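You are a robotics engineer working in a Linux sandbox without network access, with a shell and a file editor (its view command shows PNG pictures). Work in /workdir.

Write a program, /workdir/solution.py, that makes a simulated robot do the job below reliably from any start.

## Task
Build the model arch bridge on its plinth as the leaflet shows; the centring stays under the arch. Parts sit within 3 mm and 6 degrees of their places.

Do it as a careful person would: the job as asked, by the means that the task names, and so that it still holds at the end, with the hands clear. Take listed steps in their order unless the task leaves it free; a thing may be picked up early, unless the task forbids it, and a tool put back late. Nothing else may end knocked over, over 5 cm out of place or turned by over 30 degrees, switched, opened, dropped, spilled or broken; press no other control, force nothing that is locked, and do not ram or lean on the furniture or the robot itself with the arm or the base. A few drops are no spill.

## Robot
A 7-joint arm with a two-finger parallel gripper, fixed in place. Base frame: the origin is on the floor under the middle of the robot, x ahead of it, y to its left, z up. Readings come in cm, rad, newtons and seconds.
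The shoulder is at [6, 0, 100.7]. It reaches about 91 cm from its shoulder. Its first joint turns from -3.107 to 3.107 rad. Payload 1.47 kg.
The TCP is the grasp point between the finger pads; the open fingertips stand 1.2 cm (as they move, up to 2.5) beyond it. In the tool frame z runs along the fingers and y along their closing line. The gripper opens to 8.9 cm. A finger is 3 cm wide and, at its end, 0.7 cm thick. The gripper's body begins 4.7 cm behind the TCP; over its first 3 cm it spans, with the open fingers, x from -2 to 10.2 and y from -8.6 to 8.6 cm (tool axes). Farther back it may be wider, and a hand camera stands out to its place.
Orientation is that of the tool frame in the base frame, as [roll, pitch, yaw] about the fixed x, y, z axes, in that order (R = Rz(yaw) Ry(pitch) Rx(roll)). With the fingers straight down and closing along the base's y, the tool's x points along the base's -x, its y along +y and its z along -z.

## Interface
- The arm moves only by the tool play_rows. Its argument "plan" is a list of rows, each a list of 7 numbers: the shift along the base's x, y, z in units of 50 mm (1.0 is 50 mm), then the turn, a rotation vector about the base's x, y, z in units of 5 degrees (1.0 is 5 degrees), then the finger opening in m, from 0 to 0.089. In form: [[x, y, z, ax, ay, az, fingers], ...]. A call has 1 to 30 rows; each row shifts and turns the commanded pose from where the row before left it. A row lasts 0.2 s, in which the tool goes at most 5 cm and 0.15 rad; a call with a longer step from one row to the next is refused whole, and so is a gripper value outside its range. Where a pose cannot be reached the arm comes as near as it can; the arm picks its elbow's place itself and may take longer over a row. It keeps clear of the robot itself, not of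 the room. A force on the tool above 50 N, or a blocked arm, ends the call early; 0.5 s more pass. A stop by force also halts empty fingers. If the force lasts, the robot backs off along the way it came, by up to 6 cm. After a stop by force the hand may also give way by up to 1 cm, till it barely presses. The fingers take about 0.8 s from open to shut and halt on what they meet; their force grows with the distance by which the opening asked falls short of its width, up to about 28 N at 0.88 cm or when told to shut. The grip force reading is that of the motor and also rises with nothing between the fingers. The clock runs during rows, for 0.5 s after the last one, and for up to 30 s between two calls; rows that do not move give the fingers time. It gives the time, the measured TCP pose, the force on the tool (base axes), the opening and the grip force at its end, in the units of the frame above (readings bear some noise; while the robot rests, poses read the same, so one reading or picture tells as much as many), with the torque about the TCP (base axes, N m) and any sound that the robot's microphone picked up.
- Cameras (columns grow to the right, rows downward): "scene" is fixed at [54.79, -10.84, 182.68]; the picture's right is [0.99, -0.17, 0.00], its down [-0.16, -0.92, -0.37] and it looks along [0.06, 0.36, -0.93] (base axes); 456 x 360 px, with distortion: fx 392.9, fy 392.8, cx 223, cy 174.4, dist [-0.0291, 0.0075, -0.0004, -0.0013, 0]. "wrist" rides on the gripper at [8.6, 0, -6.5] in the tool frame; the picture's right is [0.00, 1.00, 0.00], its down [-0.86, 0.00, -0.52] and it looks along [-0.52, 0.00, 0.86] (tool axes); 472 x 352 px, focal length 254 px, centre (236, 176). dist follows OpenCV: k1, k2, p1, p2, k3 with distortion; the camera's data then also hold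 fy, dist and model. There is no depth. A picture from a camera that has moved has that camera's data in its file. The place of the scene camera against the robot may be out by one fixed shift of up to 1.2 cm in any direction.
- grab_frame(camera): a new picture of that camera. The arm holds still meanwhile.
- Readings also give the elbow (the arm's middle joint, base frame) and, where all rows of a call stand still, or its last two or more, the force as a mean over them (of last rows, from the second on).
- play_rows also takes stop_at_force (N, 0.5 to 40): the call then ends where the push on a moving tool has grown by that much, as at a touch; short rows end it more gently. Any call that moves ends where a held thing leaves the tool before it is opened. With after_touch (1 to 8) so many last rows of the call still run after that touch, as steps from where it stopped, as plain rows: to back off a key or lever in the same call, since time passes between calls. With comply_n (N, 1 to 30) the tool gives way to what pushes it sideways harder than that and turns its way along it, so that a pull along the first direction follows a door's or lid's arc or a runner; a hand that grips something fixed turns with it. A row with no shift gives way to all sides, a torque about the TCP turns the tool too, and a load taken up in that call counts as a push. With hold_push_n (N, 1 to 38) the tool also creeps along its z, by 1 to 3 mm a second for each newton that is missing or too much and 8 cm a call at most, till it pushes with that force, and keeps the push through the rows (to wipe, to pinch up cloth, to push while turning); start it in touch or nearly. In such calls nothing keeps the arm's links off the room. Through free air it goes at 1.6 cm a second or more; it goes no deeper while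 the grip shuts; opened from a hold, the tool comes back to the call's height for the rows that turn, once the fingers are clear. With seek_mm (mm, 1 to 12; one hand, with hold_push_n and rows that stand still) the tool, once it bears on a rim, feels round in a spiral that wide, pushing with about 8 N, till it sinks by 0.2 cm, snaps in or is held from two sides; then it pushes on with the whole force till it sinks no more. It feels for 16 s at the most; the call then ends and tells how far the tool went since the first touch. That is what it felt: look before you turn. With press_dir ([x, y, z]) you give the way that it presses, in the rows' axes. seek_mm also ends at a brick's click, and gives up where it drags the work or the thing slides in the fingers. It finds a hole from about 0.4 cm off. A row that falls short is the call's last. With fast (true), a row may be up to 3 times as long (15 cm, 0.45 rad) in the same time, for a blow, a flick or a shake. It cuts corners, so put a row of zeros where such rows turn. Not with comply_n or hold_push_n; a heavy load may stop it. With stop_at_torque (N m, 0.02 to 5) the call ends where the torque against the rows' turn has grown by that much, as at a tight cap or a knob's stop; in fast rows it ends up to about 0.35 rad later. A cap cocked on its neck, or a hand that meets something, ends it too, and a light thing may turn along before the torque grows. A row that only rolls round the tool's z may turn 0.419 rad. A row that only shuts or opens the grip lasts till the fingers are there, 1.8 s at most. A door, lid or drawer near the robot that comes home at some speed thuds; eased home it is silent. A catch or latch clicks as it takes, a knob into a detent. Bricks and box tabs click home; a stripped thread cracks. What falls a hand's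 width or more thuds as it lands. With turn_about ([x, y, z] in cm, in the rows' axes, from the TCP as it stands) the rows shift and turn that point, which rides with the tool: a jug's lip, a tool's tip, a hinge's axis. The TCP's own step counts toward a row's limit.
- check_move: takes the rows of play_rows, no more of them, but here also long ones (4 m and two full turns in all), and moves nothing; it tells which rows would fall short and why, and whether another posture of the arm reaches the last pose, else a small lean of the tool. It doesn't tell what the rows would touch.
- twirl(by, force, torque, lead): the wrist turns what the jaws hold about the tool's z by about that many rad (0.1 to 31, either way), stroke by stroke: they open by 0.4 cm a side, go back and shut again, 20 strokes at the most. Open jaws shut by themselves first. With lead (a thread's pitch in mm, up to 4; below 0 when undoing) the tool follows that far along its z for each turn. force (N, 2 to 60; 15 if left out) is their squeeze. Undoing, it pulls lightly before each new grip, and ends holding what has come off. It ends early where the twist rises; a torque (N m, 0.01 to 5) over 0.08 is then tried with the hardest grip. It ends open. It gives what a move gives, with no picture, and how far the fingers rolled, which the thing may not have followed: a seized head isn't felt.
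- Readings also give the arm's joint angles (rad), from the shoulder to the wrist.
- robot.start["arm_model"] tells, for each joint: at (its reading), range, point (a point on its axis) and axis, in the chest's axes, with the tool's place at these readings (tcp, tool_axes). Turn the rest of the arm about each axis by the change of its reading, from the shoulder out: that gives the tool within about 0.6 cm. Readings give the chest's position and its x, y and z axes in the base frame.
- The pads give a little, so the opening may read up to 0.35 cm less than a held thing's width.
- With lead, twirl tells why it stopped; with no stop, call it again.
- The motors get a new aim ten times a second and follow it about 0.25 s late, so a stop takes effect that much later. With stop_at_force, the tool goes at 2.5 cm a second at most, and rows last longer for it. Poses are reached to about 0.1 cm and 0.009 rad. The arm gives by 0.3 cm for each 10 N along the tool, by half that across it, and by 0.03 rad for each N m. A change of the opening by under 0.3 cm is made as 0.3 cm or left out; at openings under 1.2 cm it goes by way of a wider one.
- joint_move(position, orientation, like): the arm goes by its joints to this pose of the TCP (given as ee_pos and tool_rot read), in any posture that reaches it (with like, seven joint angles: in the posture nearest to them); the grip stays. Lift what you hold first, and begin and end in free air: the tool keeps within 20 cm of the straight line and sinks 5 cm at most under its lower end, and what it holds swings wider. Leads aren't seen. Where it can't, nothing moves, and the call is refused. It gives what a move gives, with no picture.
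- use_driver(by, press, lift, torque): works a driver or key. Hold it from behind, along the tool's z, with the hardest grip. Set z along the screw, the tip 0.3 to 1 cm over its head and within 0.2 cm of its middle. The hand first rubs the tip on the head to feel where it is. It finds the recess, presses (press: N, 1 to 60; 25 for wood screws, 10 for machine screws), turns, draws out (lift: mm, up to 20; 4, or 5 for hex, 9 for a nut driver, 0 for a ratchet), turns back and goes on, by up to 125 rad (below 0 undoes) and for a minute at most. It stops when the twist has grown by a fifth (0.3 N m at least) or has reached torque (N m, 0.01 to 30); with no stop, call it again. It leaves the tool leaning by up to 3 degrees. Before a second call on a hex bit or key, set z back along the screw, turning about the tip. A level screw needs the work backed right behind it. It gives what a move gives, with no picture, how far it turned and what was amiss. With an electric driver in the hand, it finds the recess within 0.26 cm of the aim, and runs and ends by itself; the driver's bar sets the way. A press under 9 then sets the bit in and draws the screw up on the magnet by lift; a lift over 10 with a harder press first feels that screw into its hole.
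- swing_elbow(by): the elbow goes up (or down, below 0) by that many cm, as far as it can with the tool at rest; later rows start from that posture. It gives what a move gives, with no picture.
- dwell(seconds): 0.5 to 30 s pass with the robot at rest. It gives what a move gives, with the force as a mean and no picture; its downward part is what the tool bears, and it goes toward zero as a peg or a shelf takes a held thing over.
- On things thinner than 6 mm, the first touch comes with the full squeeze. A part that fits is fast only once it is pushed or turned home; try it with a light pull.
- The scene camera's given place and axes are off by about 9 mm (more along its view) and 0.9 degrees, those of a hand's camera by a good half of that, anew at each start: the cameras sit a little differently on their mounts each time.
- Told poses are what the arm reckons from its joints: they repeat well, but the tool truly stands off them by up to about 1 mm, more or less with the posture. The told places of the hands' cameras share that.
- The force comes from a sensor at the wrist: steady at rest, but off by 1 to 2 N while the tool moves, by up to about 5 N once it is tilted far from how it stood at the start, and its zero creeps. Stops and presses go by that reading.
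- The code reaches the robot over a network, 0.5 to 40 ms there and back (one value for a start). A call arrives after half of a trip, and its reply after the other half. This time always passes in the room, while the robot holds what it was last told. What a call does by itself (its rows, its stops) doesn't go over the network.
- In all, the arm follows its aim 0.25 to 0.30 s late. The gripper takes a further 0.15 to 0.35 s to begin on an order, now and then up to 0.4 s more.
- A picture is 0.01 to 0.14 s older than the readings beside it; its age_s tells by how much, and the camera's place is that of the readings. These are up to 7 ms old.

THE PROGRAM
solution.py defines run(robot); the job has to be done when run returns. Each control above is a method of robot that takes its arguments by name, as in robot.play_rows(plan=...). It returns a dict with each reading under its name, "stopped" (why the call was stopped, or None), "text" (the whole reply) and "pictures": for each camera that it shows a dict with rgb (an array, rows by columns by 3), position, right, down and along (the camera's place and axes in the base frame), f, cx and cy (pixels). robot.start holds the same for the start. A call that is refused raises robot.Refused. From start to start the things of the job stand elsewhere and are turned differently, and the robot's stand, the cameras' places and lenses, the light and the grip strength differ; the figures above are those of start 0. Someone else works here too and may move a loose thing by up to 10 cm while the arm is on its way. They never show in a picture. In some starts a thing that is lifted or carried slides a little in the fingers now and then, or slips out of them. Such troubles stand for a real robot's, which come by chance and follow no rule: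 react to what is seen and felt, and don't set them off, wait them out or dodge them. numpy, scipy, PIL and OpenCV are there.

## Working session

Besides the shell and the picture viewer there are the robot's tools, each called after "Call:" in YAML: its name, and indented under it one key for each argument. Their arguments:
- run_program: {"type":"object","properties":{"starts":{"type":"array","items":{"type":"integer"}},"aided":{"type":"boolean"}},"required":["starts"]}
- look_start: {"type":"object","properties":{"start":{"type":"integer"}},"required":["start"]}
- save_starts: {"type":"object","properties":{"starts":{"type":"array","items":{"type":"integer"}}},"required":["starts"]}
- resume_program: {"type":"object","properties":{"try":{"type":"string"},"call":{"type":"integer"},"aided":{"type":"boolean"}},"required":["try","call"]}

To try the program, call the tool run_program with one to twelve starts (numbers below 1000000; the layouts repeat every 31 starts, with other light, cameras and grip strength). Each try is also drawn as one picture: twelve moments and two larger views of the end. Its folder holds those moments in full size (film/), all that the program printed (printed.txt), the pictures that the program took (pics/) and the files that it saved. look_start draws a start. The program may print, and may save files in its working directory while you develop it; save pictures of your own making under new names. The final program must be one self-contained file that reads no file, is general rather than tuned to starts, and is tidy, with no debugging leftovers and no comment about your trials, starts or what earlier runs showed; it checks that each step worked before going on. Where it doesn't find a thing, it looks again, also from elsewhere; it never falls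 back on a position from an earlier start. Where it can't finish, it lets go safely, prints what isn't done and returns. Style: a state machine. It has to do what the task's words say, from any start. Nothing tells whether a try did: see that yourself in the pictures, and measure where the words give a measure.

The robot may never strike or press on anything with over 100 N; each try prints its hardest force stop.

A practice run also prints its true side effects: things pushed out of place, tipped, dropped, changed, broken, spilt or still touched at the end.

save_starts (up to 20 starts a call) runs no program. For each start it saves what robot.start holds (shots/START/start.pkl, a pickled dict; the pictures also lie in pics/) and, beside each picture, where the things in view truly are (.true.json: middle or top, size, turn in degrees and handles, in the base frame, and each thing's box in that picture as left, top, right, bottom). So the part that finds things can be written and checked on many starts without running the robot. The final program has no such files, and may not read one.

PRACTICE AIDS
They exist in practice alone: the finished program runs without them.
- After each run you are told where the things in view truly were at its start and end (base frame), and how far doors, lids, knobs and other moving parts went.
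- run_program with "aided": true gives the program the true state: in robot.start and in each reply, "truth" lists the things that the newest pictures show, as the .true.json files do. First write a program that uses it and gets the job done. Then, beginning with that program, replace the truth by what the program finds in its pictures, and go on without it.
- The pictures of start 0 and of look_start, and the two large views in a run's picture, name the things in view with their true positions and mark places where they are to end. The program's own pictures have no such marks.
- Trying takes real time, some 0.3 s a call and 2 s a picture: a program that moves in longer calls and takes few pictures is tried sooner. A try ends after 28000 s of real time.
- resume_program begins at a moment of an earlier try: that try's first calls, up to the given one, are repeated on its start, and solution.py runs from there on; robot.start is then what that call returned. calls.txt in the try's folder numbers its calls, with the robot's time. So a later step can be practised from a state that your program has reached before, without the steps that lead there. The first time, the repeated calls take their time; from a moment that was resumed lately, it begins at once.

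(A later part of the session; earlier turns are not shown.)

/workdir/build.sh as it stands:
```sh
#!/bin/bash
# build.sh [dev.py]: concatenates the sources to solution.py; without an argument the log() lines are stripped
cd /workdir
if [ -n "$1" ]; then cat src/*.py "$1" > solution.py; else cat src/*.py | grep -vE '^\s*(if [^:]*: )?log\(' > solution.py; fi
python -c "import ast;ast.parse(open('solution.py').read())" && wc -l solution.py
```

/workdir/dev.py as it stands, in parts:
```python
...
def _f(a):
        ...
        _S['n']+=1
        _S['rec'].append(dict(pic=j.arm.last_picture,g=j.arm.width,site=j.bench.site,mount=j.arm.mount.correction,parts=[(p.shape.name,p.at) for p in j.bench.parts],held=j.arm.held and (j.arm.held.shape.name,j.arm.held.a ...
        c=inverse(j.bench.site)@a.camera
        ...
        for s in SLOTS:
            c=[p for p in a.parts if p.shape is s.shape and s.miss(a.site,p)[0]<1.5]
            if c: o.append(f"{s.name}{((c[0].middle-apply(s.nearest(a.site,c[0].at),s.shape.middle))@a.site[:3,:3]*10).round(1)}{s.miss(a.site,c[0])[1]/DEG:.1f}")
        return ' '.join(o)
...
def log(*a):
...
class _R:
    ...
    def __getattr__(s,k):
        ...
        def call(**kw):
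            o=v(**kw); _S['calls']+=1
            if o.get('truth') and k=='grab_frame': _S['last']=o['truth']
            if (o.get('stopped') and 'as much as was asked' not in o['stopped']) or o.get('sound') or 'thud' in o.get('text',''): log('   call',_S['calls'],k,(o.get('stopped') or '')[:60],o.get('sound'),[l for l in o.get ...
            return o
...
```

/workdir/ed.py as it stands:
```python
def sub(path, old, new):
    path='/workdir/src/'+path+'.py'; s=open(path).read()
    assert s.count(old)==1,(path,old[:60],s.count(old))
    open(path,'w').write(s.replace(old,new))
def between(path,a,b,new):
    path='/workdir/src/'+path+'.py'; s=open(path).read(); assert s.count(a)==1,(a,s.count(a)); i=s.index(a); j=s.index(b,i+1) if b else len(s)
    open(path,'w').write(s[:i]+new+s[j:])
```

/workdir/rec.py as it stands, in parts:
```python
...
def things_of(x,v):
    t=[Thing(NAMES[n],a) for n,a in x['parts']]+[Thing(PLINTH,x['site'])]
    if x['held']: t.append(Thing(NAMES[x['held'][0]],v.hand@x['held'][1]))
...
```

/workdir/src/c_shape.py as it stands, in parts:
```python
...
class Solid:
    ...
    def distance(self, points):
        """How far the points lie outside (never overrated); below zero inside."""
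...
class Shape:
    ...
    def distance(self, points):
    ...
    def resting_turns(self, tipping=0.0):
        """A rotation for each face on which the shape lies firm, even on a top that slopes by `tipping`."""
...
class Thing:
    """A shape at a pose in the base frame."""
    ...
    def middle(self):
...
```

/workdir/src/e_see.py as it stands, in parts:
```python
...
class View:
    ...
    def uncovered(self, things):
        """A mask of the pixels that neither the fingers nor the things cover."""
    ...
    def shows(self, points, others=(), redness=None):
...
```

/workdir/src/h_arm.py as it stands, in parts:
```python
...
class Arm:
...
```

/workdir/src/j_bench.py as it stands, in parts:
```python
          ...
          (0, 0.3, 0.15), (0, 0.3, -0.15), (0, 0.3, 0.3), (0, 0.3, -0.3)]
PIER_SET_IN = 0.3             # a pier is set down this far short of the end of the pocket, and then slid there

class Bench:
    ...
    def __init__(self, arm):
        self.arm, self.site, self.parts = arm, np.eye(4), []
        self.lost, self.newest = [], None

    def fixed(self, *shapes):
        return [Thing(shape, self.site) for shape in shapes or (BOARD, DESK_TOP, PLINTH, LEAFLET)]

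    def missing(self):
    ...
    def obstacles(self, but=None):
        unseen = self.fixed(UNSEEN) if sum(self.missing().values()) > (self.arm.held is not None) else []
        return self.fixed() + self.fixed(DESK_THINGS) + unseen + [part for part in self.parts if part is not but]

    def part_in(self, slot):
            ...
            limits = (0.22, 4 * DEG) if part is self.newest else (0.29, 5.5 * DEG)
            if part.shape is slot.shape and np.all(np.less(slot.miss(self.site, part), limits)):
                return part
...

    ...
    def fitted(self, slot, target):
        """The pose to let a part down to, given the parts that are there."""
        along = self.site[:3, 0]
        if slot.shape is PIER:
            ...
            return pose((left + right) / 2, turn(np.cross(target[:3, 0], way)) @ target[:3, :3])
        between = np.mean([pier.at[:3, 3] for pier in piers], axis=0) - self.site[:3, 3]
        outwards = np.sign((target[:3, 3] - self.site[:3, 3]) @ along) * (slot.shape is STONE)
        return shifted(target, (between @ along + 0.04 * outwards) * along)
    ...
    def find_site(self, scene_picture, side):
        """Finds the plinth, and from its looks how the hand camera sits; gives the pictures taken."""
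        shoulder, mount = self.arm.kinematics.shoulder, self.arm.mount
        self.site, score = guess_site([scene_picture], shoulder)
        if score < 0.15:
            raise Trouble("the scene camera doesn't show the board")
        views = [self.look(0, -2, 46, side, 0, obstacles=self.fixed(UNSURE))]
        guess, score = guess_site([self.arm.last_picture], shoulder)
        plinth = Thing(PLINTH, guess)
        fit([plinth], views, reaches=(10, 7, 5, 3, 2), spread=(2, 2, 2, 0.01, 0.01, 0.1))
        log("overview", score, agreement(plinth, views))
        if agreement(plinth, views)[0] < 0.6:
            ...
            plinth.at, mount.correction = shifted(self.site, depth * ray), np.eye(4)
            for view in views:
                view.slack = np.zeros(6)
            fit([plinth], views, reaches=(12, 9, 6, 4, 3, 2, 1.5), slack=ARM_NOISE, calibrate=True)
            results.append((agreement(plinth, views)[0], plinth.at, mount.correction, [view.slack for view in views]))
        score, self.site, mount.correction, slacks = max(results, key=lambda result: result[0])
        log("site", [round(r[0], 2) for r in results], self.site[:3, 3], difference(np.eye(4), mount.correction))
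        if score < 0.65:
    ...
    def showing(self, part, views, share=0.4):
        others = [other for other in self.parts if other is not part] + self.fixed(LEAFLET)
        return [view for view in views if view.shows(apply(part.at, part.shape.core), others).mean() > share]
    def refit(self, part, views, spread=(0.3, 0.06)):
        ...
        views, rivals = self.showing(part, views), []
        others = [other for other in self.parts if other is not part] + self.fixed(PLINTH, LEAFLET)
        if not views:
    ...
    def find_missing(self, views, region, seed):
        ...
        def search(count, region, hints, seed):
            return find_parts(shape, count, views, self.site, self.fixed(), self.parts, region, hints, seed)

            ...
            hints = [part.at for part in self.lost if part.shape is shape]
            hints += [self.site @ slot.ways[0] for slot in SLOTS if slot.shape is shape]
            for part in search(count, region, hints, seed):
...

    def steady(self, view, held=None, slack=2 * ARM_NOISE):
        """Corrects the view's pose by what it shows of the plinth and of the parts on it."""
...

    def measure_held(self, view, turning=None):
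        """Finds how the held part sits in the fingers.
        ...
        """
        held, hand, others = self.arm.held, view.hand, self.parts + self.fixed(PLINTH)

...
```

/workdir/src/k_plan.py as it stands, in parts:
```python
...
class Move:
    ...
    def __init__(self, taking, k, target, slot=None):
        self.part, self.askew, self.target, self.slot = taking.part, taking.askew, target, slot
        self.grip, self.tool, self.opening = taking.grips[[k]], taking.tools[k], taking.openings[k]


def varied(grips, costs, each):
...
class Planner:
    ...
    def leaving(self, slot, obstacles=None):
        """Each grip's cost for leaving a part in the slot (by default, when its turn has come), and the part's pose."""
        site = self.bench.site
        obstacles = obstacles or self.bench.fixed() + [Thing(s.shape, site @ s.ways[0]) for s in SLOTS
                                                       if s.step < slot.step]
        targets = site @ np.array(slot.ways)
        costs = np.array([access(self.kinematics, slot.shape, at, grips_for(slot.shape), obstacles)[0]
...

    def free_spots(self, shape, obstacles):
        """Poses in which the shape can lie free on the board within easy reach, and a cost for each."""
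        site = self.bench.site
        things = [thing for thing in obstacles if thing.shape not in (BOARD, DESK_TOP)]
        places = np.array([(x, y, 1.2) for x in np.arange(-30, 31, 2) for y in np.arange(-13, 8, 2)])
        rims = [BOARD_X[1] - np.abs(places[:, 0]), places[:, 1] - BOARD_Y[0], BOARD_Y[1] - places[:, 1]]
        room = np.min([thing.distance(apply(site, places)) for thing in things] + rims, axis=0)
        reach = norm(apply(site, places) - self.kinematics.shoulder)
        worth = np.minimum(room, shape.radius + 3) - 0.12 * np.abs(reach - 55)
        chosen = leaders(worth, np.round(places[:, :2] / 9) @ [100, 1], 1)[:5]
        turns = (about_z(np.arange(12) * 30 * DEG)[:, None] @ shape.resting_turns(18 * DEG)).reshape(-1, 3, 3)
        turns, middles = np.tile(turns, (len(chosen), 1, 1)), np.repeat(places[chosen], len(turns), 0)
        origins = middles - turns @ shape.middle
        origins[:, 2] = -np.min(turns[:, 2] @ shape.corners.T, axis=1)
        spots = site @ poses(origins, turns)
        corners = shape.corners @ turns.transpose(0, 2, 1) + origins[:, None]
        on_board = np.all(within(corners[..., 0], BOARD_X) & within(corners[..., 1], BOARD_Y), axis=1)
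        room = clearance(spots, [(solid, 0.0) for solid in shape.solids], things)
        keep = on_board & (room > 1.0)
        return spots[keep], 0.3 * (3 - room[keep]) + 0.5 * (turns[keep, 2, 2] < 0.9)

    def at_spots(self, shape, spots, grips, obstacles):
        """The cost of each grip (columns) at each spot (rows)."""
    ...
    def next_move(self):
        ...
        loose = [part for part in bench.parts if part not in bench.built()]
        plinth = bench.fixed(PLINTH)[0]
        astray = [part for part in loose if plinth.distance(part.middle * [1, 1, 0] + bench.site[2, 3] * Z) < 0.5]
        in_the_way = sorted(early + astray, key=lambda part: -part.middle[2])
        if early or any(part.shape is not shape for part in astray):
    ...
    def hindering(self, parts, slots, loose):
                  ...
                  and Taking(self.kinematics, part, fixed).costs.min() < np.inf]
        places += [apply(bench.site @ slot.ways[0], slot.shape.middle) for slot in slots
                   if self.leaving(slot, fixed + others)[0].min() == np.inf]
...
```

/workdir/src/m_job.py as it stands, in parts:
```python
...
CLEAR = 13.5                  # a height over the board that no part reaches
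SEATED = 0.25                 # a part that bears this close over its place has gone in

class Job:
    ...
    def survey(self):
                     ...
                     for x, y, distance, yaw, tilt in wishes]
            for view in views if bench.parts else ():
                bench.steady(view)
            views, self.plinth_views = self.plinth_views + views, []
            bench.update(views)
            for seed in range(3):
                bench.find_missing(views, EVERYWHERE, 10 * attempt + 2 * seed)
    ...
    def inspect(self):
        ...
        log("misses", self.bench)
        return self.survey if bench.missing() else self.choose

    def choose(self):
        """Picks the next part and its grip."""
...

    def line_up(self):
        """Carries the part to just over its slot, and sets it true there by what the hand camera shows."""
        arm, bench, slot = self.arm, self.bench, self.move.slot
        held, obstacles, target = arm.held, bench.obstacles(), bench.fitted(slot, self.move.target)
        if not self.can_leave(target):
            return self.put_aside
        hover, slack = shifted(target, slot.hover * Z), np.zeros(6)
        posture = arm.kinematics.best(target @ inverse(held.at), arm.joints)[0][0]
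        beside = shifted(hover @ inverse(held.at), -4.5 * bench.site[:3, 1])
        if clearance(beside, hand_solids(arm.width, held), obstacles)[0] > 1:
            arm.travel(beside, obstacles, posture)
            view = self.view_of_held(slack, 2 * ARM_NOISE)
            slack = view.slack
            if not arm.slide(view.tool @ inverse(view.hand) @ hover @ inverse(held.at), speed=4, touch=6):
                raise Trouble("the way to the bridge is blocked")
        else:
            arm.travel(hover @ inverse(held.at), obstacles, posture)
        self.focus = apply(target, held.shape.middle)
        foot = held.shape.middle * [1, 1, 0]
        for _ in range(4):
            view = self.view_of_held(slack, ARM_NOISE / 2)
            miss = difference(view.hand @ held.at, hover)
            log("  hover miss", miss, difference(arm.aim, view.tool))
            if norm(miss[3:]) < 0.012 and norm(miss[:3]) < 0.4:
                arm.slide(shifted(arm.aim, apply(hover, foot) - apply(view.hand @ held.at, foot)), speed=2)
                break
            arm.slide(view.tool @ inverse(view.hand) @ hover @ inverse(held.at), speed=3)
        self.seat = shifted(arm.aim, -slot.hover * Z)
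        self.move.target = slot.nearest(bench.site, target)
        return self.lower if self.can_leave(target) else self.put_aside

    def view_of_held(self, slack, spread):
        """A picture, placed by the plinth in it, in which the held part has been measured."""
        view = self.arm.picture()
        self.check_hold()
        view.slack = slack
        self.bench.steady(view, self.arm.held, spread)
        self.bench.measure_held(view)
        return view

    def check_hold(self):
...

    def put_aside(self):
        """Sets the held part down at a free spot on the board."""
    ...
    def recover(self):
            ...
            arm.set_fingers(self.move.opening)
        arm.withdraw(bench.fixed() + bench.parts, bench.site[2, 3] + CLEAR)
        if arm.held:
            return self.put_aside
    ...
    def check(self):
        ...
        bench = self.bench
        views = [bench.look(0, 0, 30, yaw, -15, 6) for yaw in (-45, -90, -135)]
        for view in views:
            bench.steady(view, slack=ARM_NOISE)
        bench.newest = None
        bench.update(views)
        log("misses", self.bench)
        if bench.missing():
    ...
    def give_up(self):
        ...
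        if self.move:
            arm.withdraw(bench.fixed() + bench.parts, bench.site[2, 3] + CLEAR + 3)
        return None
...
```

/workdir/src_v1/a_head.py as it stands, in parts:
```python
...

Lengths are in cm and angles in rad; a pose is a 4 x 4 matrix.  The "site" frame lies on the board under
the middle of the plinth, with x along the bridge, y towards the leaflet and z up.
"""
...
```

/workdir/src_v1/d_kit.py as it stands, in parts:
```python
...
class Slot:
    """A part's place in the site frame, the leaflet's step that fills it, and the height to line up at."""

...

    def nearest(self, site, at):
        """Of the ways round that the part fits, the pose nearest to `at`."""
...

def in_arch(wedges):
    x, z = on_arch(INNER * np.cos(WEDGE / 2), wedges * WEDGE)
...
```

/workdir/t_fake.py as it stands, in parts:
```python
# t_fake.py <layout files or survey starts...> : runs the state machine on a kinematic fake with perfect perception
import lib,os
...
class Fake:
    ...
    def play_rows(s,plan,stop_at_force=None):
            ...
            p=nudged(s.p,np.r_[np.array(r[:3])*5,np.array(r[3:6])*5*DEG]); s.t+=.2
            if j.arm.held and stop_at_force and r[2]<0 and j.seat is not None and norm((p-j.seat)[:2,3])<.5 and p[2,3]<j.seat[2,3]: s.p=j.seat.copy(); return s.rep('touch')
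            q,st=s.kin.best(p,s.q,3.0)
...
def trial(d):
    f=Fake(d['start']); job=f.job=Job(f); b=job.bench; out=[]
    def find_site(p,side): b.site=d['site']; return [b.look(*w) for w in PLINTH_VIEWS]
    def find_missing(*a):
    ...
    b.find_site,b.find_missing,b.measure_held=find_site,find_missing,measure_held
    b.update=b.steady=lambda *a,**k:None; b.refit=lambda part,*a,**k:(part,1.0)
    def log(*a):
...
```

View /workdir/v/rec.png

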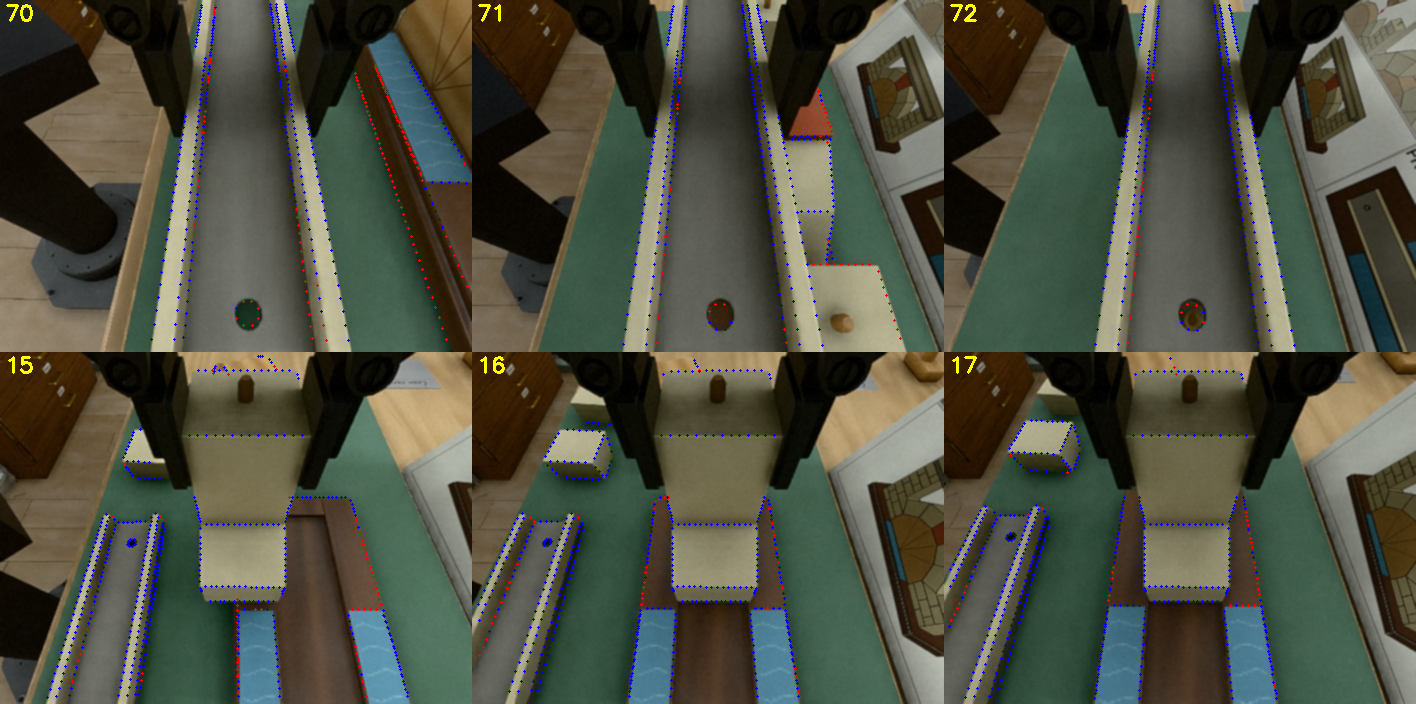

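```bash
cd /workdir && cp -r src src_v2 && python - <<'E'
from ed import *
sub('a_head','''The "site" frame lies on the board under
the middle of the plinth, with x along the bridge, y towards the leaflet and z up.''','''The "site" frame lies on the board under
the middle of the plinth as first found, with x along the bridge, y towards the leaflet and z up.''')
sub('d_kit','''"""A part's place in the site frame, the leaflet's step''','''"""A part's place in the plinth's frame, the leaflet's step''')
between('d_kit','    def nearest(self, site, at)','def in_arch','''    def nearest(self, plinth, at):
        """Of the ways round that the part fits, the pose nearest to `at`."""
        return min((plinth.at @ way for way in self.ways), key=lambda way: norm(difference(at, way)[3:]))

    def miss(self, plinth, thing):
        """How far the thing's middle lies from the place (cm), and how far it is turned (rad)."""
        way = self.nearest(plinth, thing.at)
        return norm(apply(way, self.shape.middle) - thing.middle), norm(difference(thing.at, way)[3:])


''')
sub('j_bench','''        self.arm, self.site, self.parts = arm, np.eye(4), []
        self.lost, self.newest = [], None

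    def fixed(self, *shapes):
        return [Thing(shape, self.site) for shape in shapes or (BOARD, DESK_TOP, PLINTH, LEAFLET)]
''','''        self.arm, self.site, self.plinth = arm, np.eye(4), Thing(PLINTH, np.eye(4))
        self.parts, self.lost, self.newest = [], [], None
        self.plinth_astray = False

    def on_site(self, *shapes):
        return [Thing(shape, self.site) for shape in shapes]

    def fixtures(self):
        return self.on_site(BOARD, DESK_TOP, LEAFLET) + [self.plinth]
''')
sub('j_bench','''self.fixed(UNSEEN)''','''self.on_site(UNSEEN)''')
sub('j_bench','''self.fixed() + self.fixed(DESK_THINGS)''','''self.fixtures() + self.on_site(DESK_THINGS)''')
sub('j_bench','slot.miss(self.site, part)','slot.miss(self.plinth, part)')
sub('j_bench','along = self.site[:3, 0]','along, middle = self.plinth.at[:3, 0], self.plinth.at[:3, 3]')
sub('j_bench','axis=0) - self.site[:3, 3]','axis=0) - middle')
sub('j_bench','(target[:3, 3] - self.site[:3, 3]) @ along','(target[:3, 3] - middle) @ along')
sub('j_bench','''        shoulder, mount = self.arm.kinematics.shoulder, self.arm.mount
''','''        shoulder, mount, plinth = self.arm.kinematics.shoulder, self.arm.mount, self.plinth
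''')
sub('j_bench','obstacles=self.fixed(UNSURE)','obstacles=self.on_site(UNSURE)')
sub('j_bench','''        guess, score = guess_site([self.arm.last_picture], shoulder)
        plinth = Thing(PLINTH, guess)
''','''        plinth.at = guess_site([self.arm.last_picture], shoulder)[0]
''')
sub('j_bench','''log("overview", score, agreement''','''log("overview", agreement''')
sub('j_bench','''        score, self.site, mount.correction, slacks = max(results, key=lambda result: result[0])
''','''        score, plinth.at, mount.correction, slacks = max(results, key=lambda result: result[0])
        self.site = plinth.at
''')
sub('j_bench','''other is not part] + self.fixed(LEAFLET)''','''other is not part] + self.on_site(LEAFLET)''')
sub('j_bench','''other is not part] + self.fixed(PLINTH, LEAFLET)''','''other is not part] + self.on_site(LEAFLET) + [self.plinth]''')
sub('j_bench','self.site, self.fixed(), self.parts','self.site, self.fixtures(), self.parts')
sub('j_bench','[self.site @ slot.ways[0] for','[self.plinth.at @ slot.ways[0] for')
between('j_bench','    def steady(self','    def measure_held','''    def follow_plinth(self, views, search=False):
        """Measures the plinth, which slides easily and takes the parts on it along."""
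        score, marks = agreement(self.plinth, views, self.parts)
        if marks < 100:
            return
        rivals = [(max(score + 0.05, 0.5), self.plinth.at)]
        for start in [self.plinth.at] + (guess_plinth(self.plinth.at, views) if search else []):
            seen = Thing(PLINTH, start)
            fit([seen], views, self.parts, reaches=(8, 5, 3, 2, 1.5), spread=SLIDING)
            rivals.append((agreement(seen, views, self.parts)[0], seen.at))
        at = max(rivals, key=lambda rival: rival[0])[1]
        log("  plinth", marks, [r[0] for r in rivals], difference(np.eye(4), inverse(self.site) @ at))
        for part in [part for part in self.parts if self.on_plinth(part)]:
            part.at = at @ inverse(self.plinth.at) @ part.at
        self.plinth.at = at

    def on_plinth(self, part):
        return self.plinth.distance(np.r_[part.middle[:2], self.plinth.at[2, 3]]) < 0.5

    def steady(self, view, slack=ARM_NOISE):
        """Corrects the view's pose by what it shows of the plinth and of the parts on it."""
        held, built = self.arm.held, self.built()
        landmarks = [Thing(thing.shape, thing.at) for thing in [self.plinth] + built]
        others = [part for part in self.parts if part not in built]
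        others += [Thing(held.shape, view.hand @ held.at)] if held else []
        fit(landmarks, [view], others, reaches=(4, 2.5, 1.5), spread=FIXED, slack=slack)
        scores, marks = np.transpose([agreement(thing, [view], landmarks + others) for thing in landmarks])
        log("  steady", view.slack, scores @ marks / (marks.sum() + 1e-9), marks.sum(), scores.round(2))
        self.plinth_astray |= marks.sum() > 60 and scores @ marks < 0.45 * marks.sum()

    def review(self, views, search=False):
        """Measures all that the views show."""
        self.follow_plinth(views, search)
        for view in views:
            self.steady(view)
        self.update(views)

''')
sub('j_bench','self.parts + self.fixed(PLINTH)','self.parts + [self.plinth]')
sub('j_bench','''PIER_SET_IN = 0.3 ''','''SLIDING = (0.3, 0.3, 1e-4, 1e-5, 1e-5, 0.02)
PIER_SET_IN = 0.3 ''')
open('src/f_parts.py','a').write('''

def guess_plinth(old, views):
    """Likely poses of the plinth round its old one."""
    x, y, yaw = np.mgrid[-12:12.1:0.8, -12:12.1:0.8, -40:41:4].reshape(3, -1)
    guesses, masks = old @ poses(np.c_[x, y, 0 * x], about_z(yaw * DEG)), [view.uncovered([]) for view in views]
    return list(guesses[np.argsort(-likeness(PLINTH, guesses, views, masks, 0.5))[:5]])
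''')
# planner
sub('k_plan','''        site = self.bench.site
        obstacles = obstacles or self.bench.fixed() + [Thing(s.shape, site @ s.ways[0]) for s in SLOTS
                                                       if s.step < slot.step]
        targets = site @ np.array(slot.ways)''','''        plinth = self.bench.plinth.at
        earlier = [Thing(other.shape, plinth @ other.ways[0]) for other in SLOTS if other.step < slot.step]
        obstacles, targets = obstacles or self.bench.fixtures() + earlier, plinth @ np.array(slot.ways)''')
sub('k_plan','''        plinth = bench.fixed(PLINTH)[0]
        astray = [part for part in loose if plinth.distance(part.middle * [1, 1, 0] + bench.site[2, 3] * Z) < 0.5]
''','''        astray = [part for part in loose if bench.on_plinth(part)]
''')
sub('k_plan','apply(bench.site @ slot.ways[0]','apply(bench.plinth.at @ slot.ways[0]')
sub('k_plan','''        self.grip, self.tool, self.opening = taking.grips[[k]], taking.tools[k], taking.openings[k]
''','''        self.grip, self.tool, self.opening = taking.grips[[k]], taking.tools[k], taking.openings[k]
        self.catches, self.bias = 0, np.zeros(3)
''')
# job
sub('m_job','''            for view in views if bench.parts else ():
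                bench.steady(view)
            views, self.plinth_views = self.plinth_views + views, []
            bench.update(views)
''','''            if not self.plinth_views:
                bench.review(views, search=bench.plinth_astray)
            views, self.plinth_views, bench.plinth_astray = self.plinth_views + views, [], False
''')
sub('m_job','''        for view in views:
            bench.steady(view, slack=ARM_NOISE)
        bench.update(views)
        if bench.missing():
            views +=''','''        bench.review(views)
        if bench.missing() and not bench.plinth_astray:
            views +=''')
sub('m_job','''        return self.survey if bench.missing() else self.choose

    def choose''','''        return self.survey if bench.missing() or bench.plinth_astray else self.choose

    def choose''')
between('m_job','    def line_up(self)','    def put_aside','''    def line_up(self):
        """Carries the part to just over its slot, and sets it true there by what the hand camera shows."""
        arm, bench, move = self.arm, self.bench, self.move
        held, obstacles, target = arm.held, bench.obstacles(), bench.fitted(move.slot, move.target)
        if not self.can_leave(target):
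            return self.put_aside
        hover, slack = shifted(target, move.slot.hover * Z + move.bias), np.zeros(6)
        posture = arm.kinematics.best(target @ inverse(held.at), arm.joints)[0][0]
        beside = shifted(hover @ inverse(held.at), -4.5 * bench.plinth.at[:3, 1])
        if clearance(beside, hand_solids(arm.width, held), obstacles)[0] > 1:
            arm.travel(beside, obstacles, posture)
            view = self.view_of_held(slack, 2 * ARM_NOISE)
            slack = view.slack
            if not arm.slide(view.tool @ inverse(view.hand) @ hover @ inverse(held.at), speed=4, touch=6):
                raise Trouble("the way to the bridge is blocked")
        else:
            arm.travel(hover @ inverse(held.at), obstacles, posture)
        self.focus = apply(target, held.shape.middle)
        foot = held.shape.middle * [1, 1, 0]
        for _ in range(4):
            view = self.view_of_held(slack, ARM_NOISE / 2)
            miss = difference(view.hand @ held.at, hover)
            log("  hover miss", miss, difference(arm.aim, view.tool))
            if norm(miss[3:]) < 0.012 and norm(miss[:3]) < 0.4:
                arm.slide(shifted(arm.aim, apply(hover, foot) - apply(view.hand @ held.at, foot)), speed=2)
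                break
            arm.slide(view.tool @ inverse(view.hand) @ hover @ inverse(held.at), speed=3)
        self.seat = shifted(arm.aim, -move.slot.hover * Z)
        return self.lower if self.can_leave(target) else self.put_aside

    def view_of_held(self, slack, spread):
        """A picture, placed by the plinth in it, in which the held part has been measured."""
        view = self.arm.picture()
        self.check_hold()
        view.slack = slack
        self.bench.steady(view, spread)
        if self.bench.plinth_astray:
            raise Trouble("the plinth is no longer where it was")
        self.bench.measure_held(view)
        return view

    def check_hold(self):
        if self.arm.width < self.arm.opening + SQUEEZE / 3:
            raise Trouble(f"the {self.arm.held.shape.name} has slipped out")

    def lower(self):
        """Lets the part down till it bears; where it catches on something, lifts it to line it up anew."""
        arm, move, shape = self.arm, self.move, self.arm.held.shape
        arm.rest()
        unloaded = arm.force, arm.moment
        if arm.slide(shifted(self.seat, 1.2 * Z), speed=1.2, touch=3):
            if shape in (PIER, CENTRING):
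                self.tip_into_pocket()
            else:
                arm.slide(shifted(self.seat, -0.5 * Z), speed=0.5, touch=3)
        self.check_hold()
        gap = (arm.measured @ arm.held.at)[2, 3] - (self.seat @ arm.held.at)[2, 3]
        log("  gap", gap, (arm.force - unloaded[0]) @ self.bench.site[:3, :3], arm.moment - unloaded[1])
        if gap > SEATED:
            move.catches, move.bias = move.catches + 1, move.bias + self.way_off(unloaded, gap)
            arm.slide(shifted(arm.aim, (move.slot.hover - gap) * Z), speed=2)
            if move.catches > 4:
                raise Trouble(f"the {shape.name} doesn't go into its place")
            return self.line_up
        if shape is PIER:
            arm.slide(shifted(arm.aim, (PIER_SET_IN + 0.13) * move.target[:3, 0]), speed=0.6)
            log("  pushed", (arm.force - unloaded[0]) @ self.bench.site[:3, :3])
        return self.release

    def tip_into_pocket(self):
        """The pocket is tight, so one corner goes in first and up to the rail; there the part is set upright."""
        arm, held = self.arm, self.arm.held

        def tool(side, roll, pitch, aside, height):
            corner = np.array([held.shape.corners[:, 0].min(), side * HALF, 0])
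            lean = turn([-side * roll * ROLL, -pitch * PITCH * (held.shape is PIER), 0])
            return self.seat @ held.at @ pose(corner + (0, side * aside, height), lean) @ pose(-corner) @ inverse(held.at)

        def room(side):
            at = tool(side, 1, 1, 0, 0.2)
            reached = arm.kinematics.best(at, arm.joints)[1][0] < np.inf
            return reached * clearance(at, hand_solids(arm.width), self.bench.obstacles(), 0.6)[0]

        side = max((1, -1) if self.move.catches % 2 else (-1, 1), key=room)
        if room(side) > 0:
            arm.slide(tool(side, 1, 1, -LEEWAY, 1.0), speed=1)
            arm.slide(tool(side, 1, 1, -LEEWAY, -0.4), speed=0.5, touch=2.5)
            height = arm.measured[2, 3] - tool(side, 1, 1, -LEEWAY, 0)[2, 3]
            log("  corner", side, height)
            if height > 0.37:
                return
            for roll, pitch, aside in ((1, 1, -LEEWAY), (1, 1, LEEWAY), (0, 1, LEEWAY), (0, 0, LEEWAY / 3)):
                arm.slide(tool(side, roll, pitch, aside, height + 0.1), speed=0.4)
                log("    in", arm.force @ self.bench.site[:3, :3])
        arm.slide(shifted(arm.aim, (self.seat[2, 3] - 0.5 - arm.aim[2, 3]) * Z), speed=0.5, touch=3)

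    def way_off(self, unloaded, gap):
        """Presses the caught part on lightly, and gives a small shift away from what it bears on."""
        arm, axes = self.arm, self.bench.plinth.at[:3, :3]
        arm.slide(shifted(arm.aim, -0.2 * Z), speed=1)
        arm.rest()
        force, moment = arm.force - unloaded[0], arm.moment - unloaded[1]
        foot = apply(arm.aim @ arm.held.at, arm.held.shape.middle * [1, 1, 0])
        arm_of_force = arm.aim[:3, 3] + 100 * np.cross(force, moment) / (force @ force + 0.1) - foot
        contact = (arm_of_force - force * arm_of_force[2] / max(force[2], 1)) @ axes
        log("  caught", force @ axes, contact)
        if arm.held.shape in (PIER, CENTRING):
            axis = 0 if gap > 1.2 else 1
            return -0.08 * np.sign(contact[axis]) * axes[:, axis]
        return 0.1 * unit(force * [1, 1, 0])

''')
sub('m_job','''SEATED = 0.25 ''','''ROLL, PITCH = 4.5 * DEG, 2.5 * DEG     # how far a part leans as it enters the pocket
LEEWAY = 0.15                 # how far it may be off sideways then
SEATED = 0.25 ''')
sub('m_job','''        arm.withdraw(bench.fixed() + bench.parts, bench.site[2, 3] + CLEAR)
''','''        arm.withdraw(bench.fixtures() + bench.parts, bench.site[2, 3] + CLEAR)
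''')
sub('m_job','''arm.withdraw(bench.fixed() + bench.parts, bench.site[2, 3] + CLEAR + 3)''','''arm.withdraw(bench.fixtures() + bench.parts, bench.site[2, 3] + CLEAR + 3)''')
sub('m_job','''        views = [bench.look(0, 0, 30, yaw, -15, 6) for yaw in (-45, -90, -135)]
        for view in views:
            bench.steady(view, slack=ARM_NOISE)
        bench.newest = None
        bench.update(views)
''','''        x, y, _ = apply(inverse(bench.site), bench.plinth.middle)
        bench.newest = None
        bench.review([bench.look(x, y, 30, yaw, -15, 6) for yaw in (-45, -90, -135)])
''')
E
grep -n "fixed" src/*.py dev.py t_*.py rec.py mklay.py | grep -v "g_room" | cut -c1-160
```

```text
src/k_plan.py:159:        fixed = [thing for thing in bench.obstacles() if thing not in loose]
src/k_plan.py:161:                  and Taking(self.kinematics, part, fixed).costs.min() < np.inf]
src/k_plan.py:163:                   if self.leaving(slot, fixed + others)[0].min() == np.inf]
```

```bash
cd /workdir && python - <<'E'
from ed import *
sub('j_bench','def follow_plinth(self, views, search=False):','def follow_plinth(self, views):')
sub('j_bench','if search else []','if score < 0.4 else []')
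sub('j_bench','def review(self, views, search=False):','def review(self, views):')
sub('j_bench','self.follow_plinth(views, search)','self.follow_plinth(views)')
sub('m_job','bench.review(views, search=bench.plinth_astray)','bench.review(views)')
sub('m_job','touch=2.5','touch=3')
between('k_plan','    def free_spots','    def at_spots','''    def free_spots(self, shape, obstacles):
        """Poses in which the shape can lie free on the board within easy reach, and a cost for each."""
        site = self.bench.site
        things = [thing for thing in obstacles if thing.shape not in (BOARD, DESK_TOP)]
        places = np.array([(x, y, 0.0) for x in np.arange(-30, 31, 2) for y in np.arange(-13, 8, 2)])
        turns = (about_z(np.arange(12) * 30 * DEG)[:, None] @ shape.resting_turns(18 * DEG)).reshape(-1, 3, 3)
        place, turns = np.repeat(np.arange(len(places)), len(turns)), np.tile(turns, (len(places), 1, 1))
        origins = places[place] - turns @ shape.middle
        origins[:, 2] = -np.min(turns[:, 2] @ shape.corners.T, axis=1)
        spots = site @ poses(origins, turns)
        corners = shape.corners @ turns.transpose(0, 2, 1) + origins[:, None]
        rims = np.min([BOARD_X[1] - np.abs(corners[..., 0]), corners[..., 1] - BOARD_Y[0],
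                       BOARD_Y[1] - corners[..., 1]], axis=(0, 2))
        room = np.minimum(clearance(spots, [(solid, 0.0) for solid in shape.solids], things, 3.5), rims + 0.5)
        worth = room.reshape(len(places), -1).max(1) + room.reshape(len(places), -1).mean(1)
        worth -= 0.24 * np.abs(norm(apply(site, places) - self.kinematics.shoulder) - 55)
        usable = np.unique(place[room > 1])
        chosen = usable[leaders(worth[usable], np.round(places[usable, :2] / 9) @ [100, 1], 1)[:5]]
        keep = np.isin(place, chosen) & (room > 1)
        return spots[keep], 0.3 * (3.5 - room[keep]) + 0.5 * (turns[keep, 2, 2] < 0.9)

''')
s=open('dev.py').read()
s=s.replace('s.miss(a.site,p)','s.miss(a.plinth,p)').replace('s.nearest(a.site,c[0].at)','s.nearest(a.plinth,c[0].at)').replace('s.miss(a.site,c[0])','s.miss(a.plinth,c[0])').replace("site=j.bench.site,mount","site=j.bench.site,plinth=j.bench.plinth.at,mount")
open('dev.py','w').write(s)
s=open('rec.py').read().replace("Thing(PLINTH,x['site'])","Thing(PLINTH,x.get('plinth',x['site']))"); open('rec.py','w').write(s)
s=open('t_fake.py').read().replace("b.site=d['site'];","b.site=b.plinth.at=d['site'];").replace("b.update=b.steady=","b.update=b.steady=b.follow_plinth=").replace("norm((p-j.seat)[:2,3])<.5 and p[2,3]<j.seat[2,3]: s.p=j.seat.copy(); return","norm((p-j.seat)[:2,3])<1.5 and p[2,3]<j.seat[2,3]: return"); open('t_fake.py','w').write(s)
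E
cat mklay.py | head -30; ls lay | tr '\n' ' '; export OMP_NUM_THREADS=1; (timeout 500 python t_fake.py 6 2 > v/f1.txt 2>&1 &  timeout 500 python t_fake.py 0 4 > v/f2.txt 2>&1; wait); cat v/f1.txt v/f2.txt
```

```text
# stores each layout's perceived starting state in lay/
from lib import *
import os
for f in sorted(glob.glob('runs/*/rec.pkl')):
    s=int(f.split('start')[1].split('/')[0])%31
    if os.path.exists(f'lay/{s}.pkl'): continue
    r=pickle.load(open(f,'rb')); x=next((x for x in r['rec'] if len(x['parts'])==9),None)
    if x: pickle.dump(dict(start=r['start'],site=x['site'],parts=x['parts']),open(f'lay/{s}.pkl','wb')); print(s)
if len(sys.argv)>1:
    import surv
    for s in map(int,sys.argv[1:]):
        views,tags,pl,T,d=surv.load(s); known=[]; site=pl.at
        fx=[surv.Thing(x,site) for x in (surv.BOARD,surv.DESK_TOP,surv.PLINTH,surv.LEAFLET)]
        for shape in surv.KIT: known+=surv.find_parts(shape,surv.KIT[shape],views,site,fx,known,((-46,46),(-21,26)))
        print(s,len(known))
        if len(known)==9: pickle.dump(dict(start=d['start'],site=site,parts=[(k.shape.name,k.at) for k in known]),open(f'lay/{s%31}.pkl','wb'))
0.pkl 1.pkl 10.pkl 11.pkl 12.pkl 13.pkl 2.pkl 21.pkl 4.pkl 5.pkl 6.pkl 7.pkl 8.pkl 9.pkl layout 6
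The bridge stands.
   moves 13 troubles 0 time 512 | pier[29, 20, 1]>[24, -1, 2][-0.  1.  0.] k240 t50/49 ASKEW9 ; pier[24, -1, 2]>[24, -1, 5][-0. -0.  1.] k146 t10/79 ; stone[35, -11, 1]>[-22, -5, 1][-0. -0.  1.] k251 t21/29 ; stone[37, 0, 0]>[-28, -1, 2][1.  0.  0.2] k29 t32/32
   cpu 90
layout 2
The bridge stands.
   moves 10 troubles 0 time 429 | stone[37, 0, 1]>[-22, 5, 2][-1.   0.   0.2] k124 t59/31
   cpu 50
layout 0
The bridge stands.
   moves 10 troubles 0 time 418 | pier[37, 7, 5]>[22, 3, 5][0. 0. 1.] k25 t53/69 ASKEW10
   cpu 77
layout 4
The bridge stands.
   moves 9 troubles 0 time 381 | 
   cpu 48
```

```bash
cd /workdir && python - <<'E'
s=open('dev.py').read()
s=s.replace("            o=v(**kw); _S['calls']+=1\n","            o=v(**kw); _S['calls']+=1\n            if o.get('time_s',0)>1900: raise RuntimeError('dev time cap')\n")
open('dev.py','w').write(s)
E
cat > summ.sh <<'E'
#!/bin/bash
# summ.sh <run number>: the main events of each start
for d in runs/$1_start*; do echo "== $d $(grep STATE $d/log.txt | tail -1 | cut -d' ' -f3-) moves $(grep -c ^MOVE $d/log.txt) catches $(grep -c caught $d/log.txt) surveys $(grep -c 'STATE survey' $d/log.txt)"; grep -nE "TROUBLE|JUDGE|Error|   call .*(left|thud|block|force)" $d/log.txt | cut -c1-170 | head -${2:-8}; done
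E
chmod +x summ.sh; ./build.sh dev.py
```

```text
1985 solution.py
```

Call:
run_program:
  starts: [1,3,5,16,19,26]
  aided: true

```text
start 1: the program ran to its end; ended at 392 s after 242 calls; force stops 0; side effects: none; picture: runs/013_start1/film.png
truly, at the start (base frame, cm): bridge pier middle [68.3, 19.9, 86.8], turned -90.0 degrees; bridge pier middle [68.4, -26.8, 86.8], turned -70.0 degrees; arch centring middle [58.0, 25.1, 84.7], turned -101.0 degrees; arch stone middle [45.5, 28.0, 82.9], turned -17.0 degrees; arch stone middle [50.2, 17.3, 82.9], turned -12.0 degrees; arch stone middle [55.8, -33.9, 82.9], turned 0.0 degrees; arch stone middle [62.1, -35.9, 82.3], turned 178.0 degrees; keystone middle [57.5, -21.2, 83.1], turned -74.0 degrees; roadway middle [48.0, -0.5, 82.4], turned -89.0 degrees; model board middle [58.0, -0.5, 80.7], turned -90.0 degrees; bridge plinth middle [61.0, -0.5, 82.3], turned -90.0 degrees
truly, at the end (base frame, cm): bridge pier middle [61.0, 9.6, 88.0], turned 90.0 degrees; bridge pier middle [60.9, -10.5, 88.0], turned -91.0 degrees; arch centring middle [61.0, -0.5, 85.9], turned 89.0 degrees; arch stone middle [61.1, 6.0, 87.5], turned -90.0 degrees; arch stone middle [44.0, 14.7, 82.9], turned -12.0 degrees; arch stone middle [55.8, -33.9, 82.9], turned 0.0 degrees; arch stone middle [62.1, -35.9, 82.3], turned 178.0 degrees; keystone middle [57.5, -21.2, 83.1], turned -74.0 degrees; roadway middle [48.0, -0.5, 82.4], turned -89.0 degrees; model board middle [58.0, -0.5, 80.7], turned -90.0 degrees; bridge plinth middle [61.0, -0.5, 82.3], turned -91.0 degrees; bridge leaflet middle [83.0, -0.5, 93.3], turned -90.0 degrees
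truly, parts that move: label printer print key slides from 0 (shut) to 3 (open) mm: -0 at the start, -0 to -0 on the way, -0 at the end
line_up: the arm refused a move (it found no way there; nothing moved)
put_aside: the arm refused a move (it found no way there; nothing moved)
put_aside: the arm refused a move (it found no way there; nothing moved)
put_aside: the arm refused a move (it found no way there; nothing moved)
put_aside: the arm refused a move (it found no way there; nothing moved)
put_aside: the arm refused a move (it found no way there; nothing moved)
put_aside: the arm refused a move (it found no way there; nothing moved)
put_aside: the arm refused a move (it found no way there; nothing moved)
put_aside: the arm refused a move (it found no way there; nothing moved)
put_aside: the arm refused a move (it found no way there; nothing moved)
put_aside: the arm refused a move (it found no way there; nothing moved)
put_aside: the arm refused a move (it found no way there; nothing moved)
put_aside: the arm refused a move (it found no way there; nothing moved)
put_aside: the arm refused a move (it found no way there; nothing moved)
put_aside: the arm refused a move (it found no way there; nothing moved)
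put_aside: the arm refused a move (it found no way there; nothing moved)
put_aside: the arm refused a move (it found no way there; nothing moved)
put_aside: the arm refused a move (it found no way there; nothing moved)
put_aside: the arm refused a move (it found no way there; nothing moved)
put_aside: the arm refused a move (it found no way there; nothing moved)
put_aside: the arm refused a move (it found no way there; nothing moved)
Not done: right lower stone, left upper stone, right upper stone, keystone, roadway

start 3: the program ran to its end; ended at 657 s after 377 calls; force stops 0; side effects: none; picture: runs/013_start3/film.png
truly, at the start (base frame, cm): bridge pier middle [41.9, 50.1, 86.8], turned 137.0 degrees; bridge pier middle [85.9, 14.2, 86.1], turned -160.0 degrees; arch centring middle [34.3, 40.0, 84.7], turned -42.0 degrees; arch stone middle [24.7, 36.8, 82.9], turned -51.0 degrees; arch stone middle [32.7, 29.6, 82.9], turned -62.0 degrees; arch stone middle [67.7, 10.7, 82.9], turned -152.0 degrees; arch stone middle [70.6, -0.5, 82.9], turned 171.0 degrees; keystone middle [78.6, 3.6, 83.1], turned 130.0 degrees; roadway middle [44.9, 15.9, 82.4], turned -44.0 degrees; model board middle [52.0, 23.0, 80.7], turned -45.0 degrees; bridge plinth middle [54.1, 25.1, 82.3], turned -45.0 degrees
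truly, at the end (base frame, cm): bridge pier middle [61.3, 18.0, 88.0], turned -45.0 degrees; bridge pier middle [47.1, 32.2, 88.0], turned 135.0 degrees; arch centring middle [54.2, 25.0, 85.9], turned 135.0 degrees; arch stone middle [49.7, 29.7, 87.5], turned 135.0 degrees; arch stone middle [58.7, 20.4, 87.6], turned -45.0 degrees; arch stone middle [51.7, 27.6, 89.6], turned 135.0 degrees; arch stone middle [56.7, 22.5, 89.7], turned -45.0 degrees; keystone middle [54.2, 25.0, 90.6], turned 135.0 degrees; roadway middle [54.2, 25.1, 93.4], turned -45.0 degrees; model board middle [52.0, 23.0, 80.7], turned -45.0 degrees; bridge plinth middle [54.2, 25.1, 82.3], turned -45.0 degrees; bridge leaflet middle [69.6, 40.6, 93.3], turned -45.0 degrees
truly, parts that move: label printer print key slides from 0 (shut) to 3 (open) mm: -0 at the start, -0 to -0 on the way, -0 at the end
The bridge stands.

start 5: the program ran to its end; ended at 706 s after 418 calls; force stops 0; side effects: none; picture: runs/013_start5/film.png
truly, at the start (base frame, cm): bridge pier middle [40.4, 46.1, 86.8], turned -110.0 degrees; bridge pier middle [86.5, 9.4, 86.8], turned -71.0 degrees; arch centring middle [34.6, 38.4, 84.7], turned 142.0 degrees; arch stone middle [29.3, 33.7, 82.9], turned 139.0 degrees; arch stone middle [34.6, 25.1, 82.9], turned -95.0 degrees; arch stone middle [62.8, -4.2, 82.9], turned 62.0 degrees; arch stone middle [77.1, -13.0, 81.8], turned -55.0 degrees; keystone middle [69.6, 3.8, 83.1], turned -15.0 degrees; roadway middle [48.4, 12.4, 82.4], turned -44.0 degrees; bridge plinth middle [57.6, 21.6, 82.3], turned -45.0 degrees; model board middle [55.5, 19.4, 80.7], turned -45.0 degrees; bridge leaflet middle [73.2, 37.1, 93.3],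 turned -45.0 degrees
truly, at the end (base frame, cm): bridge pier middle [50.2, 28.6, 88.0], turned 135.0 degrees; bridge pier middle [64.5, 14.4, 88.0], turned -45.0 degrees; arch centring middle [57.3, 21.5, 85.9], turned -45.0 degrees; arch stone middle [62.0, 17.0, 87.5], turned 135.0 degrees; arch stone middle [54.8, 24.0, 89.6], turned 135.0 degrees; arch stone middle [59.9, 19.1, 89.6], turned 135.0 degrees; arch stone middle [52.7, 26.0, 87.5], turned 135.0 degrees; keystone middle [57.4, 21.5, 90.6], turned -45.0 degrees; roadway middle [57.3, 21.6, 93.4], turned -45.0 degrees; model board middle [55.5, 19.4, 80.7], turned -45.0 degrees; bridge plinth middle [57.3, 21.5, 82.3], turned -45.0 degrees; bridge leaflet middle [73.2, 37.1, 93.3], turned -45.0 degrees
truly, parts that move: label printer print key slides from 0 (shut) to 3 (open) mm: -0 at the start, -0 to -0 on the way, -0 at the end
approach: a part is no longer where it was
The bridge stands.

start 16: the program ran to its end; ended at 927 s after 519 calls; force stops 0; side effects: none; picture: runs/013_start16/film.png
truly, at the start (base frame, cm): bridge pier middle [42.6, 59.7, 86.8], turned -158.0 degrees; bridge pier middle [84.5, 35.5, 82.2], turned -11.0 degrees; arch centring middle [34.3, 54.1, 84.7], turned -42.0 degrees; arch stone middle [26.0, 53.3, 82.9], turned -121.0 degrees; arch stone middle [33.3, 45.9, 82.9], turned -121.0 degrees; arch stone middle [72.9, 24.7, 82.9], turned -131.0 degrees; arch stone middle [62.2, 14.8, 82.9], turned 144.0 degrees; keystone middle [71.6, 14.3, 83.1], turned -11.0 degrees; roadway middle [44.9, 30.1, 82.4], turned -44.0 degrees
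truly, at the end (base frame, cm): bridge pier middle [61.2, 32.2, 88.0], turned -46.0 degrees; bridge pier middle [47.1, 46.5, 88.0], turned 135.0 degrees; arch centring middle [54.1, 39.3, 85.9], turned -46.0 degrees; arch stone middle [49.7, 44.0, 87.5], turned -45.0 degrees; arch stone middle [56.7, 36.8, 89.6], turned -46.0 degrees; arch stone middle [58.7, 34.8, 87.5], turned 134.0 degrees; arch stone middle [51.7, 41.9, 89.7], turned 135.0 degrees; keystone middle [54.2, 39.4, 90.6], turned 135.0 degrees; roadway middle [54.2, 39.4, 93.4], turned -45.0 degrees; model board middle [52.0, 37.1, 80.7], turned -45.0 degrees; bridge plinth middle [54.2, 39.3, 82.3], turned -45.0 degrees; bridge leaflet middle [69.6, 54.8, 93.3], turned -45.0 degrees
truly, parts that move: label printer print key slides from 0 (shut) to 3 (open) mm: -0 at the start, -0 to -0 on the way, -0 at the end
put_aside: no free way for the arm
line_up: the arm refused a move (it found no way there; nothing moved)
approach: a part is no longer where it was
The bridge stands.

start 19: the program ran to its end; ended at 1891 s after 1027 calls; force stops 0; side effects: none; picture: runs/013_start19/film.png
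truly, at the start (base frame, cm): bridge pier middle [48.5, 63.0, 82.2], turned -70.0 degrees; bridge pier middle [77.6, 15.5, 86.8], turned 51.0 degrees; arch centring middle [43.6, 43.4, 84.7], turned -136.0 degrees; arch stone middle [28.3, 40.3, 82.9], turned -51.0 degrees; arch stone middle [33.9, 36.3, 82.9], turned -79.0 degrees; arch stone middle [62.2, 8.2, 82.9], turned 34.0 degrees; arch stone middle [68.2, -2.3, 82.9], turned 146.0 degrees; keystone middle [73.8, 4.9, 83.1], turned -61.0 degrees; roadway middle [48.4, 19.4, 82.4], turned -44.0 degrees; bridge plinth middle [57.6, 28.6, 82.3], turned -45.0 degrees; model board middle [55.5, 26.5, 80.7], turned -45.0 degrees
truly, at the end (base frame, cm): bridge pier middle [78.0, 15.1, 83.7], turned -135.0 degrees; bridge pier middle [50.6, 35.8, 88.0], turned 135.0 degrees; arch centring middle [43.6, 43.4, 84.7], turned -136.0 degrees; arch stone middle [28.3, 40.3, 82.9], turned -51.0 degrees; arch stone middle [33.9, 36.3, 82.9], turned -79.0 degrees; arch stone middle [62.2, 8.2, 82.9], turned 34.0 degrees; arch stone middle [68.2, -2.3, 82.9], turned 146.0 degrees; keystone middle [73.8, 5.0, 83.1], turned -61.0 degrees; roadway middle [48.4, 19.4, 82.4], turned -44.0 degrees; bridge plinth middle [57.7, 28.7, 82.3], turned -45.0 degrees; model board middle [55.5, 26.5, 80.7], turned -45.0 degrees; bridge leaflet middle [73.2, 44.2, 93.3], turned -45.0 degrees; booklet middle [103.2, 9.9, 80.3], turned -52.0 degrees; booklet middle [103.2, 9.9, 80.1], turned -41.0 degrees; staple strip middle [108.2, 31.8, 80.3], turned 135.0 degrees
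truly, parts that move: label printer print key slides from 0 (shut) to 3 (open) mm: -0 at the start, -0 to -0 on the way, -0 at the end; label printer z key slides from 0 (shut) to 3 (open) mm: -0 at the start, -0 to -0 on the way, -0 at the end; label printer delete key slides from 0 (shut) to 3 (open) mm: -0 at the start, -0 to -0 on the way, -0 at the end; label printer r key slides from 0 (shut) to 3 (open) mm: -0 at the start, -0 to -0 on the way, -0 at the end
approach: a part is no longer where it was
Not done: right pier, centring, left lower stone, right lower stone, left upper stone, right upper stone, keystone, roadway

start 26: the program ran to its end; ended at 715 s after 410 calls; force stops 0; side effects: none; picture: runs/013_start26/film.png
truly, at the start (base frame, cm): bridge pier middle [35.1, 53.7, 86.8], turned -130.0 degrees; bridge pier middle [80.7, 25.4, 82.2], turned -7.0 degrees; arch centring middle [27.2, 47.0, 84.7], turned -42.0 degrees; arch stone middle [19.8, 40.9, 82.9], turned 60.0 degrees; arch stone middle [23.6, 33.9, 82.9], turned 65.0 degrees; arch stone middle [56.4, 13.2, 82.9], turned 26.0 degrees; arch stone middle [63.9, 3.3, 82.9], turned -102.0 degrees; keystone middle [67.9, 14.3, 83.1], turned 156.0 degrees; roadway middle [37.8, 23.0, 82.4], turned -44.0 degrees
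truly, at the end (base frame, cm): bridge pier middle [39.9, 39.3, 88.0], turned 134.0 degrees; bridge pier middle [54.0, 25.0, 88.0], turned -46.0 degrees; arch centring middle [46.9, 32.2, 85.9], turned -45.0 degrees; arch stone middle [51.5, 27.6, 87.5], turned 134.0 degrees; arch stone middle [49.5, 29.6, 89.6], turned 134.0 degrees; arch stone middle [42.3, 36.8, 87.6], turned 135.0 degrees; arch stone middle [44.4, 34.7, 89.6], turned 135.0 degrees; keystone middle [46.9, 32.3, 90.6], turned 135.0 degrees; roadway middle [47.0, 32.1, 93.4], turned -45.0 degrees; model board middle [44.9, 30.1, 80.7], turned -45.0 degrees; bridge plinth middle [46.9, 32.1, 82.3], turned -46.0 degrees; bridge leaflet middle [62.6, 47.7, 93.3], turned -45.0 degrees
truly, parts that move: label printer print key slides from 0 (shut) to 3 (open) mm: -0 at the start, -0 to -0 on the way, -0 at the end
put_aside: the arm refused a move (it found no way there; nothing moved)
The bridge stands.
```

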